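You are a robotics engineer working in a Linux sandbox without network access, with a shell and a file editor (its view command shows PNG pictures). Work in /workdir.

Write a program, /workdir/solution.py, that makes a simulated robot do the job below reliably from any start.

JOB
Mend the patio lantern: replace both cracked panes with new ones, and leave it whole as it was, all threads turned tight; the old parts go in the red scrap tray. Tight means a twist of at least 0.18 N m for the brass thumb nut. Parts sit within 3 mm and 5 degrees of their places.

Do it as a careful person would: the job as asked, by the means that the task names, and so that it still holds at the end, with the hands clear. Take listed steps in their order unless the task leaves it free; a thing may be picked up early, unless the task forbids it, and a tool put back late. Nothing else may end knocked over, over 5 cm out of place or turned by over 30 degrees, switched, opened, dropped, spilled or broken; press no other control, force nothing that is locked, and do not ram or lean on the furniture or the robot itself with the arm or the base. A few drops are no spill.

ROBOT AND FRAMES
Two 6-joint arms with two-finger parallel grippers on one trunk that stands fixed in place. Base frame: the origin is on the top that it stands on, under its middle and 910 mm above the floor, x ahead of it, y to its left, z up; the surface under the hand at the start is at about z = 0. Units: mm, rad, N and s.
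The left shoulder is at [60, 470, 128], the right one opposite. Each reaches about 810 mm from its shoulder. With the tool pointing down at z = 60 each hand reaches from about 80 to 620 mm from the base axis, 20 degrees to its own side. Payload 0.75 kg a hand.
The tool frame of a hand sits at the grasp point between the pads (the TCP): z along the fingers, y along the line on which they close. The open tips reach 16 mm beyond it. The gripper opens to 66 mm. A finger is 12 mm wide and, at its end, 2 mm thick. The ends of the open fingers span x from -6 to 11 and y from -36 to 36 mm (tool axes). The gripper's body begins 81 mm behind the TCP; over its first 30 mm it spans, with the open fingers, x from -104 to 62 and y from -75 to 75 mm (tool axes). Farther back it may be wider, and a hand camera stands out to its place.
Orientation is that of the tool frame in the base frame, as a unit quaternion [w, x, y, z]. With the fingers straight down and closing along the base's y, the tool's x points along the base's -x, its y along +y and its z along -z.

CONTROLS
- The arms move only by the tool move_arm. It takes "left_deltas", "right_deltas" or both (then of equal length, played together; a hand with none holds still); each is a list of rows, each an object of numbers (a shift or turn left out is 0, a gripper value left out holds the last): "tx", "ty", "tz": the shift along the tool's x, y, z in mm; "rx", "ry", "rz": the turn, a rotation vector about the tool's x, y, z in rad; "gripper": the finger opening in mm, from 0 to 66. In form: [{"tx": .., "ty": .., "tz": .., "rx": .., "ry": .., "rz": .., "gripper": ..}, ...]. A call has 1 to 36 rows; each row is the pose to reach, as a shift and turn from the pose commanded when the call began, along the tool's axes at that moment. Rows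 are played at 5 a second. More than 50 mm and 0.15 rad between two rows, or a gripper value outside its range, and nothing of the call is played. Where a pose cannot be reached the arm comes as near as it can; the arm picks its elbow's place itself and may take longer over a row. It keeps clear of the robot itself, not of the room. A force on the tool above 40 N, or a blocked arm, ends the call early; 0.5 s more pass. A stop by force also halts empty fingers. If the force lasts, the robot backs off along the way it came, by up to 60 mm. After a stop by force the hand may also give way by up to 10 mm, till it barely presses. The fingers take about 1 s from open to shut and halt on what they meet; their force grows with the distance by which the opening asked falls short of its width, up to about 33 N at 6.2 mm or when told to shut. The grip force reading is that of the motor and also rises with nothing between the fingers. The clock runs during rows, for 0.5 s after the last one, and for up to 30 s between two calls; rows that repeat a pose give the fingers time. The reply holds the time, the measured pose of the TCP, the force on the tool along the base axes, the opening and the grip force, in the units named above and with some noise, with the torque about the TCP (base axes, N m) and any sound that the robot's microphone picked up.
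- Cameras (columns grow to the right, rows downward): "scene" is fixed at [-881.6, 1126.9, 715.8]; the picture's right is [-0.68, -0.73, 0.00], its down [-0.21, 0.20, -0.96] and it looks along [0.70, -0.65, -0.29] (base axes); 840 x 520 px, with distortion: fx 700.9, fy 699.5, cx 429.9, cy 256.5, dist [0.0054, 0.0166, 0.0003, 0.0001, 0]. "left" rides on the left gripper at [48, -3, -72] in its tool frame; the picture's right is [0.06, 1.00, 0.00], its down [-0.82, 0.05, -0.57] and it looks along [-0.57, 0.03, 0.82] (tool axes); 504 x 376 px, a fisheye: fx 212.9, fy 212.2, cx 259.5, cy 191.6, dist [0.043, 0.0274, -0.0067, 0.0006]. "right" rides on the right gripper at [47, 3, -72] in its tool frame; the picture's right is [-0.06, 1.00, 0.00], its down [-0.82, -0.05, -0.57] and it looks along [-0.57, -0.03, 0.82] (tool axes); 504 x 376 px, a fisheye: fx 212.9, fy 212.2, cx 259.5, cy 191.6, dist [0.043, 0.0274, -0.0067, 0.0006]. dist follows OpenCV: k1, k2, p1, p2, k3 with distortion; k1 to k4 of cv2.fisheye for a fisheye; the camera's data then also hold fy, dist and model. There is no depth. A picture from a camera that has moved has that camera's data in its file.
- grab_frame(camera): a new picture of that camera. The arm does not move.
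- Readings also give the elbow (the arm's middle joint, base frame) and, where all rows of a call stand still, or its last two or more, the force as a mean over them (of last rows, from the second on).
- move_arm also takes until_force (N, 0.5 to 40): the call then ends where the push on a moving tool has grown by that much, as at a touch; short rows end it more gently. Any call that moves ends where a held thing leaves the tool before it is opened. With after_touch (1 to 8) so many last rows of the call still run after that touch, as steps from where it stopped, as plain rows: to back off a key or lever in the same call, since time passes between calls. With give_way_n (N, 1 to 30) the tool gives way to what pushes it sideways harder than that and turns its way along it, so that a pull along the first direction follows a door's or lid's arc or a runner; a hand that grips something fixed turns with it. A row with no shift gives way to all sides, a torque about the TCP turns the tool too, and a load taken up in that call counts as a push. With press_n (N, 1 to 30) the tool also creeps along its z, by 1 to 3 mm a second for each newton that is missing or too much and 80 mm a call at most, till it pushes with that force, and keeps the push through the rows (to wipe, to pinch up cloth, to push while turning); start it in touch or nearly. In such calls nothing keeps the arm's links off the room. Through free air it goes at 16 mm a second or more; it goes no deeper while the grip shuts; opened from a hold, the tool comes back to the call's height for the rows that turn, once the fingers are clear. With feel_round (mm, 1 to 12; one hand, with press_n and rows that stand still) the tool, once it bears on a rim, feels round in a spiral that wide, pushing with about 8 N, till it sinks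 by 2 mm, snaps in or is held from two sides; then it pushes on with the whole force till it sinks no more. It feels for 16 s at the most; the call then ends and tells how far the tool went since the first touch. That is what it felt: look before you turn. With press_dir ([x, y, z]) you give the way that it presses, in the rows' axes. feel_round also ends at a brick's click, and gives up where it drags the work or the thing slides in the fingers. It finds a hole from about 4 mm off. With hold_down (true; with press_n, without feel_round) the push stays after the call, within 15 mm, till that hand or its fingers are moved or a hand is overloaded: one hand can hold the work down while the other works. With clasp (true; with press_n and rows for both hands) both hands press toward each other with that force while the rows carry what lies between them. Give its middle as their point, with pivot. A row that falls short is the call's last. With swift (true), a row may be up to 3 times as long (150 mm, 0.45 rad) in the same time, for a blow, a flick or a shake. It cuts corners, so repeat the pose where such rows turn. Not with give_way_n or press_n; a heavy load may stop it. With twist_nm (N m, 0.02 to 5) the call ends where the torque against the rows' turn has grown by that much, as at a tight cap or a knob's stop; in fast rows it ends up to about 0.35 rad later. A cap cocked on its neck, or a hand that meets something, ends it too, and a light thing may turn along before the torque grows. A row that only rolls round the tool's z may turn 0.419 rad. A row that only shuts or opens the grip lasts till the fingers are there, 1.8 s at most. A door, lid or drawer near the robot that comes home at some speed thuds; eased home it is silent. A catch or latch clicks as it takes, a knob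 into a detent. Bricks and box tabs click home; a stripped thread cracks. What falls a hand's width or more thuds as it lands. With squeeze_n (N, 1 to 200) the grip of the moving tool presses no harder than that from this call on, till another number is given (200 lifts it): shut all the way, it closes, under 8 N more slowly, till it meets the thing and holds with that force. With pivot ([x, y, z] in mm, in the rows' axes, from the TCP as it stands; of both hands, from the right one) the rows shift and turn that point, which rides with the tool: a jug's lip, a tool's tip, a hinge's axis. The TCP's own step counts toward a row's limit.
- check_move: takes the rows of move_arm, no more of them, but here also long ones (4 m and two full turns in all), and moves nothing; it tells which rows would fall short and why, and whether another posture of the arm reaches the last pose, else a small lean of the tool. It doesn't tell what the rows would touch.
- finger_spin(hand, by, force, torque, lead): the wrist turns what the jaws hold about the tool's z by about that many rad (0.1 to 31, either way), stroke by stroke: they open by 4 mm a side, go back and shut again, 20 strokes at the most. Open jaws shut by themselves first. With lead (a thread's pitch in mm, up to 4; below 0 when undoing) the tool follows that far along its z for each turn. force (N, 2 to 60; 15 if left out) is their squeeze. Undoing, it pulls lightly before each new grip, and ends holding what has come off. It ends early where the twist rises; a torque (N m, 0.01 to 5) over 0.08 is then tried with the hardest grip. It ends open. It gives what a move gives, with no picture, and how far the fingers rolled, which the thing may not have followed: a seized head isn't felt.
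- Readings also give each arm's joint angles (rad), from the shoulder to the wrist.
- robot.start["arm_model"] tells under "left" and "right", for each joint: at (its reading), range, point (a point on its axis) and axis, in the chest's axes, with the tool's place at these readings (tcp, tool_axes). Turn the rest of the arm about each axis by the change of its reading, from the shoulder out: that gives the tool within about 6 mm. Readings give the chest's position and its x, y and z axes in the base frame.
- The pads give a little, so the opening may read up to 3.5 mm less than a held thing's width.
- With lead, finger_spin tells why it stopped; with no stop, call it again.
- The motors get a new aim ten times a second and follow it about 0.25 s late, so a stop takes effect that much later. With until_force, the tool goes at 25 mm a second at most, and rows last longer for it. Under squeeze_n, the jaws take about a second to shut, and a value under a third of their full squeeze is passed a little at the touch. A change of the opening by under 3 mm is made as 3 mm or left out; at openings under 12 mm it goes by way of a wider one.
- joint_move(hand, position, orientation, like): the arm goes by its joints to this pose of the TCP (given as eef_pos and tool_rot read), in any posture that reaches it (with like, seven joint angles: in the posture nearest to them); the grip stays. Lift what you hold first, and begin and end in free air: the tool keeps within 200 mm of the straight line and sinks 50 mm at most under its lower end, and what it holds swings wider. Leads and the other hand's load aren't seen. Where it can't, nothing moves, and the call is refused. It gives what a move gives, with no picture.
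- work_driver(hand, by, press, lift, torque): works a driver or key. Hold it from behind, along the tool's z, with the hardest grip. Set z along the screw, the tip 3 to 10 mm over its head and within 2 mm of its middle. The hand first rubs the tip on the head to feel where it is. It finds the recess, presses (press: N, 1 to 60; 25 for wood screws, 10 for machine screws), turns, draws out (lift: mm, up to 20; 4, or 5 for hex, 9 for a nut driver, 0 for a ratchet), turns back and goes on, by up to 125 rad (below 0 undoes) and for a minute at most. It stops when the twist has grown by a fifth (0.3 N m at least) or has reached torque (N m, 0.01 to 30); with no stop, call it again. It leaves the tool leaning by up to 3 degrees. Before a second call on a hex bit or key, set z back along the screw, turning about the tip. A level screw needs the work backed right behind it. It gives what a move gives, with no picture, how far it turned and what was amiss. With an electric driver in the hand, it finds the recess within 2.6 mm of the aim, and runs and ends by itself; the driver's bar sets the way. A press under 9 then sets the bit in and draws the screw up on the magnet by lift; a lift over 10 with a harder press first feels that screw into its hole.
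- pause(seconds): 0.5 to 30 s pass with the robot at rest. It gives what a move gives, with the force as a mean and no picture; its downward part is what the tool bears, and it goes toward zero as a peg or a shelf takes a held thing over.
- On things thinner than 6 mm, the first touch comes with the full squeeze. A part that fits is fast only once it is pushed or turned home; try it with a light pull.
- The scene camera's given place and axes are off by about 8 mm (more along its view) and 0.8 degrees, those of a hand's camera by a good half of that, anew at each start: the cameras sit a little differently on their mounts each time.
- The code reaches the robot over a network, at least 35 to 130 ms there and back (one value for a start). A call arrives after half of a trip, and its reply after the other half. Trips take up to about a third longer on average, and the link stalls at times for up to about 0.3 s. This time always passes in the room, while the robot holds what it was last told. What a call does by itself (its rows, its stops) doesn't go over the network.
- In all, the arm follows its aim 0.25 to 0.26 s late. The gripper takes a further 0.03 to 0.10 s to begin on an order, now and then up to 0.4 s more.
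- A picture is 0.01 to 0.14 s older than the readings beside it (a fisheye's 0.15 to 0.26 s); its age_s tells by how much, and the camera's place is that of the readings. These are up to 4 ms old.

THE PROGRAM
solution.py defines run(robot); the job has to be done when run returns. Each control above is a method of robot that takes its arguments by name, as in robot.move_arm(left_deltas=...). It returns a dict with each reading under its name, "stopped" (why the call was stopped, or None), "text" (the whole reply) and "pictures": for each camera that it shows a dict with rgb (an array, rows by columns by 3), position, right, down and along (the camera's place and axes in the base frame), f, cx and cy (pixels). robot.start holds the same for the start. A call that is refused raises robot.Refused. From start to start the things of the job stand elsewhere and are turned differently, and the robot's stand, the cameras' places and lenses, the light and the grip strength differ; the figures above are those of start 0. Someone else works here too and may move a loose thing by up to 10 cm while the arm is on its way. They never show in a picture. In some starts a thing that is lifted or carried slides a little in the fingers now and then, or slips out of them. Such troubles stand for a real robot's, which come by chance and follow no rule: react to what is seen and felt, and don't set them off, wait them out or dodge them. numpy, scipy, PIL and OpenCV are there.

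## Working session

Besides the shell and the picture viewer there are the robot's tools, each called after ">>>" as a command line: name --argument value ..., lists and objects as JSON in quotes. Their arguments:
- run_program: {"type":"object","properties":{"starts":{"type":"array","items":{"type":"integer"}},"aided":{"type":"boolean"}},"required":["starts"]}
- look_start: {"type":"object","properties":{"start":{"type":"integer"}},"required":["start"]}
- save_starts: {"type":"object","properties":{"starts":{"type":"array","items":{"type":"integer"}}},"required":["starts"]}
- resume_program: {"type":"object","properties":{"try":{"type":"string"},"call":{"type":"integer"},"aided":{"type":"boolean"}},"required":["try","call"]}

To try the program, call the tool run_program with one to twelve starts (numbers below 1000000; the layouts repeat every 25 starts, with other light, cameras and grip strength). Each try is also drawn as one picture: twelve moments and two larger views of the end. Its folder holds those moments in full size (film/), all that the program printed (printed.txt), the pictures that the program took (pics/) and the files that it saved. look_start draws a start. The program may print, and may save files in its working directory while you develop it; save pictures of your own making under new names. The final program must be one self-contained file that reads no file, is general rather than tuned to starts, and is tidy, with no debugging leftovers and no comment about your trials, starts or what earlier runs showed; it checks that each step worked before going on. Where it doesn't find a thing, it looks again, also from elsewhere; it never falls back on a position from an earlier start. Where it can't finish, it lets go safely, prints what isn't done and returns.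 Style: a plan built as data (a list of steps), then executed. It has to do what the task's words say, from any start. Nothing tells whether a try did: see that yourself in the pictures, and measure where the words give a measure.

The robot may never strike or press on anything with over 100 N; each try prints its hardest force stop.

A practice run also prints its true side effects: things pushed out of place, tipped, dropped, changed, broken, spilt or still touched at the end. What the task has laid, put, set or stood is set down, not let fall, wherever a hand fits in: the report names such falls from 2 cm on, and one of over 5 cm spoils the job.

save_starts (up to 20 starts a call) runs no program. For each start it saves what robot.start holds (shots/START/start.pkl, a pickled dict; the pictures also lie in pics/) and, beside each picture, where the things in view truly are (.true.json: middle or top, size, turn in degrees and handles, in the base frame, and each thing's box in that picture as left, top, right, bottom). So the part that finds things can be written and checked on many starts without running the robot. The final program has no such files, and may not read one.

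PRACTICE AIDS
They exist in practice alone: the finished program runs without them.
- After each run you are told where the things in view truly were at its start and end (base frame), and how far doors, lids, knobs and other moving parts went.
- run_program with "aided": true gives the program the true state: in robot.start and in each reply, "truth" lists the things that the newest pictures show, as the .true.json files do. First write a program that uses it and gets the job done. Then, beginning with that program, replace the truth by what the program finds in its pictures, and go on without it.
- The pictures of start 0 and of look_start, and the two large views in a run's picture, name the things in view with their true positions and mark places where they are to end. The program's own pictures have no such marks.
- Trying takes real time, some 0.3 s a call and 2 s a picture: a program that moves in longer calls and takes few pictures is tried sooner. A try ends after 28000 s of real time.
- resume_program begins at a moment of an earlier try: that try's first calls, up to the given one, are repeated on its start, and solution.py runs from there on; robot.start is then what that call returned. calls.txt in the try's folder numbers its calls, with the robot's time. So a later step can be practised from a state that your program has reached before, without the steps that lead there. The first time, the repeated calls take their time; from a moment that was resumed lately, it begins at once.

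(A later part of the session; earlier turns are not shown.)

```bash
cd /workdir && for s in 71 72; do sed -n '/=== STEP 11/,/=== STEP 12/p' runs/044_start$s/out.txt | cut -c1-200 | head -16; done; sed -n '/=== STEP 13/,/=== STEP 14/p' runs/044_start64/out.txt | cut -c1-200
```

```text
=== STEP 11 call 568 t 1091: put back the frame
[571 t1097] recognise left lantern (272.7,72.3,1.0 yaw -27.0 tilt 0.2) q 0.98 n 198 <patio lantern [271.0, 73.0, 85.0] 153.0 0> 
[574 t1104] recognise left frame (421.8,239.3,1.1 yaw 60.1 tilt 0.8) q 1.00 n 275 <lantern frame [421.0, 239.0, 5.0] -120.0 0> 
[577 t1111] approach left frame at (395.4,193.4,16.5 yaw -29.9 tilt 0.0) err [ 0.35  0.65 -0.22 -0.08  0.05 -0.05] q [-0.69  0.43  1.69 -0.    1.02 -0.24] 
[578 t1112] seize left frame F [-1.3  0.7  0.1] o 21.6 
   # 579 move_arm ['stopped in row 7 (left hand): the held thing left the tool; the commanded pose is now the measured one']
!!! [579] put back the frame: the frame has slipped out of the fingers
[585 t1124] recognise left frame (422.8,239.2,0.5 yaw 60.3 tilt 0.5) q 0.85 n 174 <lantern frame [421.0, 239.0, 5.0] -120.0 0> 
[588 t1128] recognise left frame (422.0,239.5,0.9 yaw 60.2 tilt 1.4) q 1.00 n 271 <lantern frame [421.0, 239.0, 5.0] -120.0 0> 
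[595 t1141] approach left frame at (395.3,193.4,15.4 yaw -29.8 tilt 1.4) err [-0.05  0.24 -1.46  0.09 -0.03 -0.1 ] q [-0.7   0.43  1.71  0.02  1.   -0.26] 
[596 t1143] seize left frame F [-1.7  0.3  0.2] o 21.6 
[597 t1146] free_place left frame (420.0,230.0,0.0 yaw 60.0 tilt 0.0) lean 0 
[600 t1149] measure_load True frame in hand [  0.55  52.95  16.33  -0.23   1.28 -89.94] 
[603 t1154] descend True z 29.7 miss [-0.23 -1.23  0.02] bear 1.0 F [ 1.5 -0.7  1. ] o 21.6 
[613 t1164] descend False z 5.7 miss [ 0.08 -0.75 10.83] bear 10.5 F [-4.4  2.9 10.5] o 21.6 
[613 t1164] touch_down 0.8 at (420.1,229.2,0.8 yaw 60.0 tilt 0.4) 
=== STEP 11 call 444 t 891: put back the frame
[447 t894] recognise right lantern (240.0,-106.6,3.2 yaw 53.1 tilt 0.4) q 1.00 n 215 <patio lantern [241.0, -106.0, 85.0] 54.0 0> 
[450 t901] recognise right frame (379.2,-450.6,3.8 yaw 0.4 tilt 0.9) q 1.00 n 283 <lantern frame [388.0, -446.0, 5.0] 1.0 0> 
[457 t913] approach right frame at (326.2,-451.0,16.5 yaw -89.6 tilt 0.0) err [-0.84 -1.08 -1.76 -0.07 -0.03  0.12] q [ 0.1  -0.02  2.38 -0.05  0.73  1.54] 
[458 t915] seize right frame F [-5.7 -0.1  9.8] o 21.4 
   # 459 move_arm ['stopped in row 15 (right hand): the held thing left the tool; the commanded pose is now the measured one']
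!!! [459] put back the frame: the frame has slipped out of the fingers
[463 t923] recognise right frame (370.1,-453.2,4.8 yaw 3.0 tilt 1.0) q 0.75 n 153 <lantern frame [380.0, -448.0, 5.0] 4.0 0> 
[466 t928] recognise right frame (371.6,-452.2,3.6 yaw 2.9 tilt 1.6) q 1.00 n 277 <lantern frame [380.0, -448.0, 5.0] 4.0 0> 
[467 t932] approach right frame at (318.4,-454.5,18.4 yaw -87.1 tilt 1.6) err [-0.3  -0.12 -0.25  0.02 -0.   -0.08] q [ 0.11 -0.05  2.42 -0.08  0.71  1.53] 
[468 t933] seize right frame F [-3.   0.4  7. ] o 21.4 
[469 t937] free_place right frame (380.0,-450.0,0.0 yaw 0.0 tilt 0.0) lean 1 
[472 t940] measure_load True frame in hand [  0.91  53.13  14.69  -0.91   0.32 -90.11] 
[475 t944] descend True z 29.1 miss [-0.41 -0.06  0.04] bear 1.8 F [ 0.8 -0.4  1.7] o 21.4 
[484 t953] descend False z 5.1 miss [ 0.49  0.29 12.99] bear 16.7 F [-1.   0.5 16.9] o 21.4 
[484 t953] touch_down 3.0 at (380.5,-449.9,3.2 yaw -0.1 tilt 0.2) 
=== STEP 13 call 597 t 1133: put back the first nut
[600 t1142] match_nut left d 153 s 0.96 (299.7,559.5,0.0 yaw 0.0 tilt 0.0) mid [299.73 559.51   8.5 ] <brass thumb nut [307.0, 557.0, 9.0] -57.0 0> <brass thumb nut [376.0, 558.0, 9.0] -69.0 0> 
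[604 t1150] approach left first nut at (299.7,559.5,18.5 yaw 0.0 tilt 0.0) err [-0.18 -0.69  0.38 -0.04 -0.06  0.34] q [ 0.35 -0.06  2.41 -0.02  0.74  0.3 ] 
[605 t1152] seize left first nut F [-0.3 -0.1 -0.2] o 24.2 
[609 t1160] recognise left lantern (222.2,69.0,2.3 yaw 48.5 tilt 0.8) q 0.70 n 42 <patio lantern [226.0, 66.0, 85.0] -130.0 0> 
[609 t1160] measure_load True first nut in hand [ 0.45  0.07 17.48 -0.21  0.5  -0.34] 
[620 t1173] descend False z 168.4 miss [0.03 0.05 2.39] bear 9.8 F [ 1.2  0.1 10. ] o 24.2 
[621 t1178] jiggle 22 -> [219.07 143.29 170.64] bear 4.8 
[624 t1181] descend False z 168.4 miss [ 0.09 -2.7   2.15] bear 10.5 F [ 1.  -3.6 11.9] o 24.2 
[628 t1186] recognise left lantern NONE<patio lantern [226.0, 66.0, 85.0] -130.0 0> 
[631 t1191] recognise left lantern (222.2,67.1,0.6 yaw 50.4 tilt 0.2) q 1.00 n 139 <patio lantern [226.0, 66.0, 85.0] -130.0 0> 
[634 t1195] recognise left lantern (218.8,68.6,1.1 yaw 51.5 tilt 0.5) q 0.75 n 43 <patio lantern [226.0, 66.0, 85.0] -130.0 0> (1.0s)
[634 t1195] measure_load True first nut in hand [ 0.83  0.04 17.14 -0.03  0.57 -0.34] 
[643 t1206] descend False z 167.5 miss [-0.06  0.27  3.42] bear 7.0 F [ 1.3 -1.   7.5] o 24.2 
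[644 t1211] jiggle 22 -> [208.46 142.51 170.85] bear 1.2 
[647 t1214] descend False z 167.5 miss [ 0.09 -0.5   3.41] bear 6.4 F [ 2.  -2.6  7.6] o 24.2 
[651 t1219] recognise left lantern NONE<patio lantern [226.0, 66.0, 85.0] -130.0 0> (1.0s)
[654 t1224] recognise left lantern (222.5,66.9,0.7 yaw 50.4 tilt 0.1) q 1.00 n 138 <patio lantern [226.0, 66.0, 85.0] -130.0 0> 
[657 t1228] recognise left lantern (219.5,68.5,1.3 yaw 51.5 tilt 0.6) q 0.71 n 41 <patio lantern [226.0, 66.0, 85.0] -130.0 0> (1.1s)
[657 t1228] measure_load True first nut in hand [ 0.94  0.03 17.   -0.03  0.62 -0.34] 
[667 t1240] descend False z 167.5 miss [0.16 0.21 3.62] bear 11.4 F [ 0.   0.7 11.2] o 24.2 
[668 t1245] jiggle 22 -> [209.13 142.67 170.92] bear 7.1 
[672 t1250] recognise left lantern NONE<patio lantern [226.0, 66.0, 85.0] -130.0 0> 
[675 t1255] recognise left lantern (222.1,66.4,0.7 yaw 50.5 tilt 0.1) q 1.00 n 138 <patio lantern [226.0, 66.0, 85.0] -130.0 0> 
[678 t1258] recognise left lantern NONE<patio lantern [226.0, 66.0, 85.0] -130.0 0> 
[681 t1263] recognise left lantern (221.5,66.8,0.4 yaw 50.4 tilt 0.0) q 1.00 n 142 <patio lantern [226.0, 66.0, 85.0] -130.0 0> 
[682 t1266] measure_load True first nut in hand [ 1.01  0.1  16.29 -0.45  0.31 -0.34] 
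[691 t1276] descend False z 167.0 miss [-0.01 -0.11  4.71] bear 8.2 F [-0.3 -1.7  8.7] o 23.9 
[692 t1281] jiggle 22 -> [213.58 138.56 171.45] bear 7.0 
[696 t1286] recognise left lantern (219.0,68.9,1.2 yaw 51.3 tilt 0.6) q 0.72 n 43 <patio lantern [226.0, 66.0, 85.0] -130.0 0> (1.1s)
[696 t1286] measure_load True first nut in hand [ 0.02  0.18 17.26 -0.47  1.78 -0.34] 
[706 t1298] descend False z 167.5 miss [-0.3   0.21  3.12] bear 10.3 F [ 0.4 -0.4 10.5] o 23.1 
[707 t1303] jiggle 22 -> [209.66 142.86 170.72] bear 2.9 
[709 t1305] descend False z 167.5 miss [-0.02 -0.02  3.11] bear 6.7 F [-1.3  6.8  4.2] o 23.1 
[713 t1310] recognise left lantern NONE<patio lantern [226.0, 66.0, 85.0] -130.0 0> (1.0s)
[716 t1315] recognise left lantern (222.4,66.6,0.6 yaw 50.5 tilt 0.1) q 1.00 n 137 <patio lantern [226.0, 66.0, 85.0] -130.0 0> 
[719 t1319] recognise left lantern NONE<patio lantern [226.0, 66.0, 85.0] -130.0 0> (1.1s)
[722 t1324] recognise left lantern (222.5,66.7,0.2 yaw 50.4 tilt 0.1) q 0.99 n 141 <patio lantern [226.0, 66.0, 85.0] -130.0 0> 
[723 t1326] measure_load True first nut in hand [ 0.58  0.31 16.2  -0.91  1.4  -0.34] 
[732 t1336] descend False z 166.8 miss [-0.02 -0.07  4.93] bear 7.3 F [ 0.2 -1.7  7.9] o 23.1 
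[733 t1342] jiggle 22 -> [213.75 140.59 171.43] bear 0.9 
[737 t1346] descend True z 166.8 miss [ 0.3   0.28 -0.1 ] bear 1.2 F [1.4 0.6 1.2] o 23.1 
[738 t1346] descend False z 159.3 miss [0.42 0.8  5.21] bear 8.4 F [0.3 2.6 7.6] o 23.1 
=== STEP 14 call 741 t 1352: tighten the first nut
```

```bash
cd /workdir && wc -l src/*.py && cat src/a_geometry.py src/d_arm.py
```

```text
   148 src/a_geometry.py
   293 src/b_vision.py
   115 src/c_models.py
   227 src/d_arm.py
   173 src/e_world.py
   322 src/f_finding.py
   184 src/g_handling.py
   162 src/h_walking.py
   245 src/i_parts.py
   284 src/j_panes.py
    28 src/k_plan.py
    64 src/l_run.py
  2245 total
"""Mend the patio lantern: open it, swap the two cracked panes, close it and tighten its nuts."""
from collections import namedtuple
from itertools import chain, islice, product

import cv2
import numpy as np
from scipy import ndimage
from scipy.spatial.transform import Rotation

# ---------------------------------------------------------------- geometry

X, Y, Z = np.eye(3)
DEG = np.pi / 180


def unit(v):
    v = np.asarray(v, float)
    return v / np.maximum(np.linalg.norm(v, axis=-1, keepdims=True), 1e-12)


def wrap(angle, period=2 * np.pi):
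    return (angle + period / 2) % period - period / 2


def pose(at=(0, 0, 0), turn=(0, 0, 0)):
    """A 4 x 4 pose from a position and a rotation vector or matrix."""
    turn = np.asarray(turn, float)
    T = np.eye(4)
    T[:3, :3] = turn if turn.ndim == 2 else cv2.Rodrigues(turn)[0]
    T[:3, 3] = at
    return T


def shift(x=0.0, y=0.0, z=0.0):
    return pose((x, y, z))


def about(axis, angle):
    return pose(turn=np.asarray(axis) * angle)


def around(point, axis, angle):
    """A turn about an axis through a point."""
    return pose(point) @ about(axis, angle) @ pose(-np.asarray(point))


def inv(T):
    return pose(-T[:3, :3].T @ T[:3, 3], T[:3, :3].T)


def carry(T, points):
    return np.asarray(points, float) @ T[:3, :3].T + T[:3, 3]


def rotvec(T):
    return Rotation.from_matrix(T[:3, :3]).as_rotvec()


def twist(T):
    return np.r_[T[:3, 3], rotvec(T)]


def untwist(v):
    return pose(v[:3], v[3:])


def yaw_of(T):
    return np.arctan2(T[1, 0] - T[0, 1], T[0, 0] + T[1, 1])


def tilt_of(T):
    return np.arccos(np.clip(T[2, 2], -1, 1))


def flat(x, y, z, yaw):
    return pose((x, y, z), Z * yaw)


def levelled(T, focus):
    """The upright pose that keeps one point of a body where it is."""
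    turn = about(Z, yaw_of(T))
    return pose(carry(T, focus) - carry(turn, focus)) @ turn


def apart(A, B, point=(0, 0, 0)):
    return np.linalg.norm(carry(A, point) - carry(B, point))


DOWN = about(Y, np.pi)

# -------------------------------------------------------------- kinematics

SIDE = {"left": -1, "right": 1}
UPPER_ARM, ELBOW_OFFSET, FOREARM, HAND = 305.9, 0.196, 300.0, 200.0


def shoulder(side):
    return np.array([60.0, -470.0 * SIDE[side], 128.0])


def links(side, q):
    """The frames after each joint; the last one is the tool."""
    frames = [pose(shoulder(side), Z * q[0])]
    frames.append(frames[-1] @ about(Y, q[1]))
    elbow = UPPER_ARM * np.array([np.sin(ELBOW_OFFSET), 0, np.cos(ELBOW_OFFSET)])
    frames.append(frames[-1] @ pose(elbow, Y * q[2]))
    frames.append(frames[-1] @ about(Z, q[3]))
    frames.append(frames[-1] @ pose(Z * FOREARM, Y * q[4]))
    frames.append(frames[-1] @ pose(Z * HAND, Z * q[5]))
    return frames


def forward(side, q):
    return links(side, q)[-1]


def screws(side, q, point):
    """For each joint, how a point of the hand shifts and turns with it."""
    frames = np.array(links(side, q))
    axes = frames[np.arange(6), :3, [2, 1, 1, 2, 1, 2]]
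    return np.c_[np.cross(axes, point - frames[:, :3, 3]), axes]


def backward(side, T):
    """Joint angles for a tool pose (elbow up, wrist bent down), or None out of reach."""
    wrist = T[:3, 3] - HAND * T[:3, 2] - shoulder(side)
    span = np.linalg.norm(wrist)
    bend = (span ** 2 - UPPER_ARM ** 2 - FOREARM ** 2) / (2 * UPPER_ARM * FOREARM)
    if abs(bend) >= 1:
        return None
    bend = np.arccos(bend)
    waist = np.arctan2(wrist[1], wrist[0])
    upper = (np.arctan2(np.hypot(*wrist[:2]), wrist[2])
             - np.arctan2(FOREARM * np.sin(bend), UPPER_ARM + FOREARM * np.cos(bend)))
    R = (about(Z, waist) @ about(Y, upper + bend))[:3, :3].T @ T[:3, :3]
    return np.array([waist, upper - ELBOW_OFFSET, bend + ELBOW_OFFSET, np.arctan2(R[1, 2], R[0, 2]),
                     np.arccos(np.clip(R[2, 2], -1, 1)), np.arctan2(R[2, 1], -R[2, 0])])


def read_joints(side, reply):
    q = np.delete(np.array(reply[side + "_joint angles"], float), 2)
    return q * [SIDE[side], 1, 1, SIDE[side], 1, SIDE[side]]


def read_pose(side, reply):
    w, x, y, z = reply[side + "_tool_rot"]
    return pose(reply[side + "_eef_pos"], Rotation.from_quat([x, y, z, w]).as_matrix())


# --------------------------------------------------------------- arm control

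STIFFNESS = np.array([130.0, 400.0, 250.0, 65.0, 90.0, 8.0])
JOINT_LOW = np.array([-1.50, -1.2, 0.42, -2.0, 0.30, -2.90])
JOINT_HIGH = np.array([1.315, 1.15, 2.70, 2.0, 2.16, 2.90])
WAIST_END = 1.342
ROW_KEYS = ("tx", "ty", "tz", "rx", "ry", "rz")


class Trouble(Exception):
    """A step did not work out."""


class Slip(Trouble):
    """A held thing has left the fingers; it was last at this pose."""

    def __init__(self, name, T):
        super().__init__(f"the {name} has slipped out of the fingers")
        self.name, self.pose = name, T


def droop(q):
    """How far the soft joints sag under gravity, and the dead band that friction gives them."""
    upper, fore = np.sin(q[1] + ELBOW_OFFSET), np.sin(q[1] + q[2])
    sag = np.array([0, 0.0175 * upper + 0.014 * fore, 0.0066 * fore, 0, 0, 0])
    return sag, np.array([0.0021, 0.0084 * upper + 0.0156 * fore, 0.0087, 0.0032, 0.0047, 0.0024])


class Arm:
    """One arm. Poses are true ones: the readings corrected by the calibrated joint offsets."""

    def __init__(self, robot, side):
        self.robot, self.side, self.reply = robot, side, robot.start
        self.offsets, self.mount, self.bias = np.zeros(6), MOUNT[side], np.zeros(6)
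        self.load = self.view = None
        self.guess_command()

    def call(self, control, **arguments):
        self.reply = getattr(self.robot, control)(**arguments)
        if self.load and self.opening < max(PARTS[self.load.name].width - 6, 0.7):
            load, self.load = self.load, None
            self.guess_command()
            raise Slip(load.name, self.tool @ load.pose)
        return self.reply

    def reading(self, name):
        return np.array(self.reply[f"{self.side}_{name}"], float)

    @property
    def joints(self):
        coarse = read_joints(self.side, self.reply)
        fine = backward(self.side, read_pose(self.side, self.reply))
        if fine is None or np.abs(wrap(fine - coarse)).max() > 0.012:
            return coarse
        return coarse + wrap(fine - coarse)

    @property
    def tool(self):
        return forward(self.side, self.joints + self.offsets)

    @property
    def opening(self):
        return float(self.reading("opening"))

    @property
    def bearing(self):
        """The upward force on the tool, taken from shoulder and elbow so that their friction shows little."""
        levers = screws(self.side, self.joints, links(self.side, self.joints)[4][:3, 3])[1:3, :3]
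        return levers[:, 2] @ levers @ self.reading("contact_force") / (levers[:, 2] @ levers[:, 2])

    def solve(self, T, margin=0.0):
        """The joint readings at a tool pose, or None. An arm that has got past a limit may move on from there."""
        q = backward(self.side, T)
        if q is None:
            return None
        q = q - self.offsets
        wanted, now = np.array([q, read_joints(self.side, self.reply)]) * [SIDE[self.side], 1, 1, 1, 1, 1]
        room = margin * np.array([1, 2, 5, 2, 1, 2])
        low, high = np.minimum(JOINT_LOW, now - 0.006) + room, np.maximum(JOINT_HIGH, now + 0.006) - room
        return q if np.all((low < wanted) & (wanted < high)) else None

    def need(self, T):
        q = self.solve(T)
        if q is None:
            raise Trouble(f"the {self.side} arm can't reach {np.round(T[:3, 3])}")
        return q

    def raised(self, T, rise):
        """A pose above T, leaning toward the shoulder about its lowest point as far as the reach needs."""
        foot = carry(T, Z * (self.load.hang if self.load else 0.0))
        axis = unit(np.cross(Z, shoulder(self.side) - foot))
        poses = (shift(z=rise) @ around(foot, axis, lean) @ T for lean in np.arange(0, 0.9, 0.03))
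        return next((P for P in poses if self.reaches(P)), None)

    def above(self, T, rise):
        P = self.raised(T, rise)
        if P is None:
            raise Trouble(f"the {self.side} arm can't get above {np.round(T[:3, 3])}")
        return P

    def reaches(self, T):
        q = self.solve(T)
        return q is not None and q[2] > JOINT_LOW[2] + 0.08

    def guess_command(self):
        """Rows count from the commanded pose; after a stop it is only known roughly."""
        self.command = forward(self.side, self.joints - droop(self.joints)[0] - self.bias)
        self.aim, self.anchored = self.tool, False

    def anchor(self):
        """Command the present pose in absolute terms, so that the commanded pose is known again."""
        self.bias = np.zeros(6)
        T = forward(self.side, self.joints - droop(self.joints)[0])
        x, y, z, w = map(float, Rotation.from_matrix(T[:3, :3]).as_quat())
        self.call("joint_move", hand=self.side, position=T[:3, 3].tolist(), orientation=[w, x, y, z],
                  like=self.reading("joint angles").tolist())
        self.command, self.anchored = T, True

    def play(self, commands, gripper=None, **options):
        """Send joint-space commands as rows."""
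        poses, last = [], self.command
        for q in commands:
            T = forward(self.side, [SIDE[self.side] * min(SIDE[self.side] * q[0], WAIST_END), *q[1:]])
            step = twist(inv(last) @ T)
            count = int(max(np.linalg.norm(step[:3]) / 48, np.linalg.norm(step[3:]) / 0.145)) + 1
            poses += [last @ untwist(step * (i + 1) / count) for i in range(count)]
            last = T
        while poses:
            rows = []
            for T in poses[:36]:
                step = twist(inv(self.command) @ T)
                if rows and np.linalg.norm(step[3:]) > 2.8:
                    break
                rows.append(dict(zip(ROW_KEYS, map(float, step))))
                if gripper is not None:
                    rows[-1]["gripper"] = float(gripper)
            reply = self.call("move_arm", **{self.side + "_deltas": rows}, **options)
            self.command, poses = poses[len(rows) - 1], poses[len(rows):]
            if reply["stopped"] or "out of reach" in reply["text"]:
                self.guess_command()
                raise Trouble(f"the {self.side} arm was stopped on its way")

    def follow(self, path, gripper=None, push=(0, 0, 0), lead=1.0, relax=True, start=None, **options):
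        """Go through joint readings, leading each joint by its sag, its friction and the wanted push."""
        path = np.array(path)
        moves = np.diff(np.vstack([self.joints if start is None else start, path]), axis=0)
        ways = np.clip(moves * len(path) / (0.15 * np.abs(moves).sum(axis=0) + 0.0015), -1, 1)
        commands, weight = [], PARTS[self.load.name].weight if self.load else 0.0
        for q, way, force in zip(path, ways, np.broadcast_to(push, (len(path), 3))):
            sag, friction = droop(q)
            levers = screws(self.side, q, forward(self.side, q)[:3, 3])[:, :3] / 1000
            rest = q - sag - self.bias + levers @ (force + Z * weight) / STIFFNESS
            commands.append(rest + lead * friction * way)
        if relax:
            commands += [commands[-1], commands[-1], rest]
        self.aim, self.bias = forward(self.side, path[-1] + self.offsets), 0.6 * self.bias
        self.play(commands, gripper, **options)

    def swing(self, route, gripper=None):
        """A free move through these joint readings, slowing down at each of them."""
        if not self.anchored:
            self.anchor()
        path = []
        for first, last in zip([self.joints, *route], route):
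            points = [forward(self.side, q)[:3, 3] for q in np.linspace(first, last, 6)]
            way, turn = np.linalg.norm(np.diff(points, axis=0), axis=1).sum(), np.abs(last - first)
            count = int(max(way / 34, (turn[0] + turn[5]) / 0.13, turn.max() / 0.10)) + 2
            share = np.arange(0 if path else 1, count + 1) / count
            share = 0.5 * share + 0.25 * (1 - np.cos(np.pi * share))
            path.extend(first + share[:, None] * (last - first))
        self.follow(path, gripper)

    def straight(self, first, last, step):
        turn, way = rotvec(last @ inv(first)), last[:3, 3] - first[:3, 3]
        count = int(max(np.linalg.norm(way), 250 * np.linalg.norm(turn)) / step) + 1
        return [self.need(pose(first[:3, 3] + way * s, (pose(turn=turn * s) @ first)[:3, :3]))
                for s in np.arange(1, count + 1) / count]

    def line(self, T, step=12.0, **options):
        """A straight move of the tool; step is the way in mm per row."""
        self.follow(self.straight(self.tool, T, step), **options)

    def settle(self, T, tolerance=0.8, point=(0, 0, 0), tries=8):
        """Correct in free air until a point of the tool is at its place; returns the miss."""
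        goal = self.need(T)
        for attempt in range(tries + 1):
            miss = np.linalg.norm((carry(self.tool, point) - carry(T, point)) * [1, 1, 0.5])
            if attempt == tries or (miss < tolerance and np.linalg.norm(rotvec(inv(T) @ self.tool)) < 0.012):
                return miss
            error = self.joints - goal
            self.bias = self.bias + np.sign(error) * np.maximum(np.abs(error) - 0.002, 0) * (0.5 if attempt else 0.3)
            self.follow([goal])

    def steering(self, point, moves):
        """The turns of waist and wrist, which stick least, that shift a point of the tool by (x, y, yaw) moves."""
        used = [0, 4, 5]
        gain = screws(self.side, self.joints + self.offsets, carry(self.tool, point))[used][:, [0, 1, 5]]
        return np.asarray(moves) @ np.linalg.inv(gain) @ np.eye(6)[used]

    def jiggle(self, point, moves):
        """Shift a point of the tool about with waist and wrist alone, so that the push stays."""
        base, turns = backward(self.side, self.command), self.steering(point, moves)
        ways = np.clip(np.diff(turns, axis=0, prepend=0 * turns[:1]) / 0.0003, -1, 1)
        self.play([*(base + turns + droop(base)[1] * ways), base + turns[-1]])

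    def roll(self, angle, step=0.4, **options):
        """Turn the tool about its own axis."""
        count = int(abs(angle) / step) + 1
        rows = [{"rz": float(angle * min(i + 1, count) / count)} for i in range(count + 1)]
        self.call("move_arm", **{self.side + "_deltas": rows}, **options)
        self.command = self.command @ about(Z, angle)
        if self.reply["stopped"]:
            self.guess_command()
        return not self.reply["stopped"]

    def grip(self, opening, squeeze=200):
        row = {"gripper": float(opening)}
        self.call("move_arm", **{self.side + "_deltas": [row, row]}, squeeze_n=squeeze)
        return self.opening

    def look(self):
        self.call("pause", seconds=0.5)
        view = View(self.robot.grab_frame(camera=self.side)["pictures"][self.side])
        view.arm, view.joints, view.opening, view.pose = self, self.joints, self.opening, self.tool @ self.mount
        view.load, self.view = self.load, view
        return view
```

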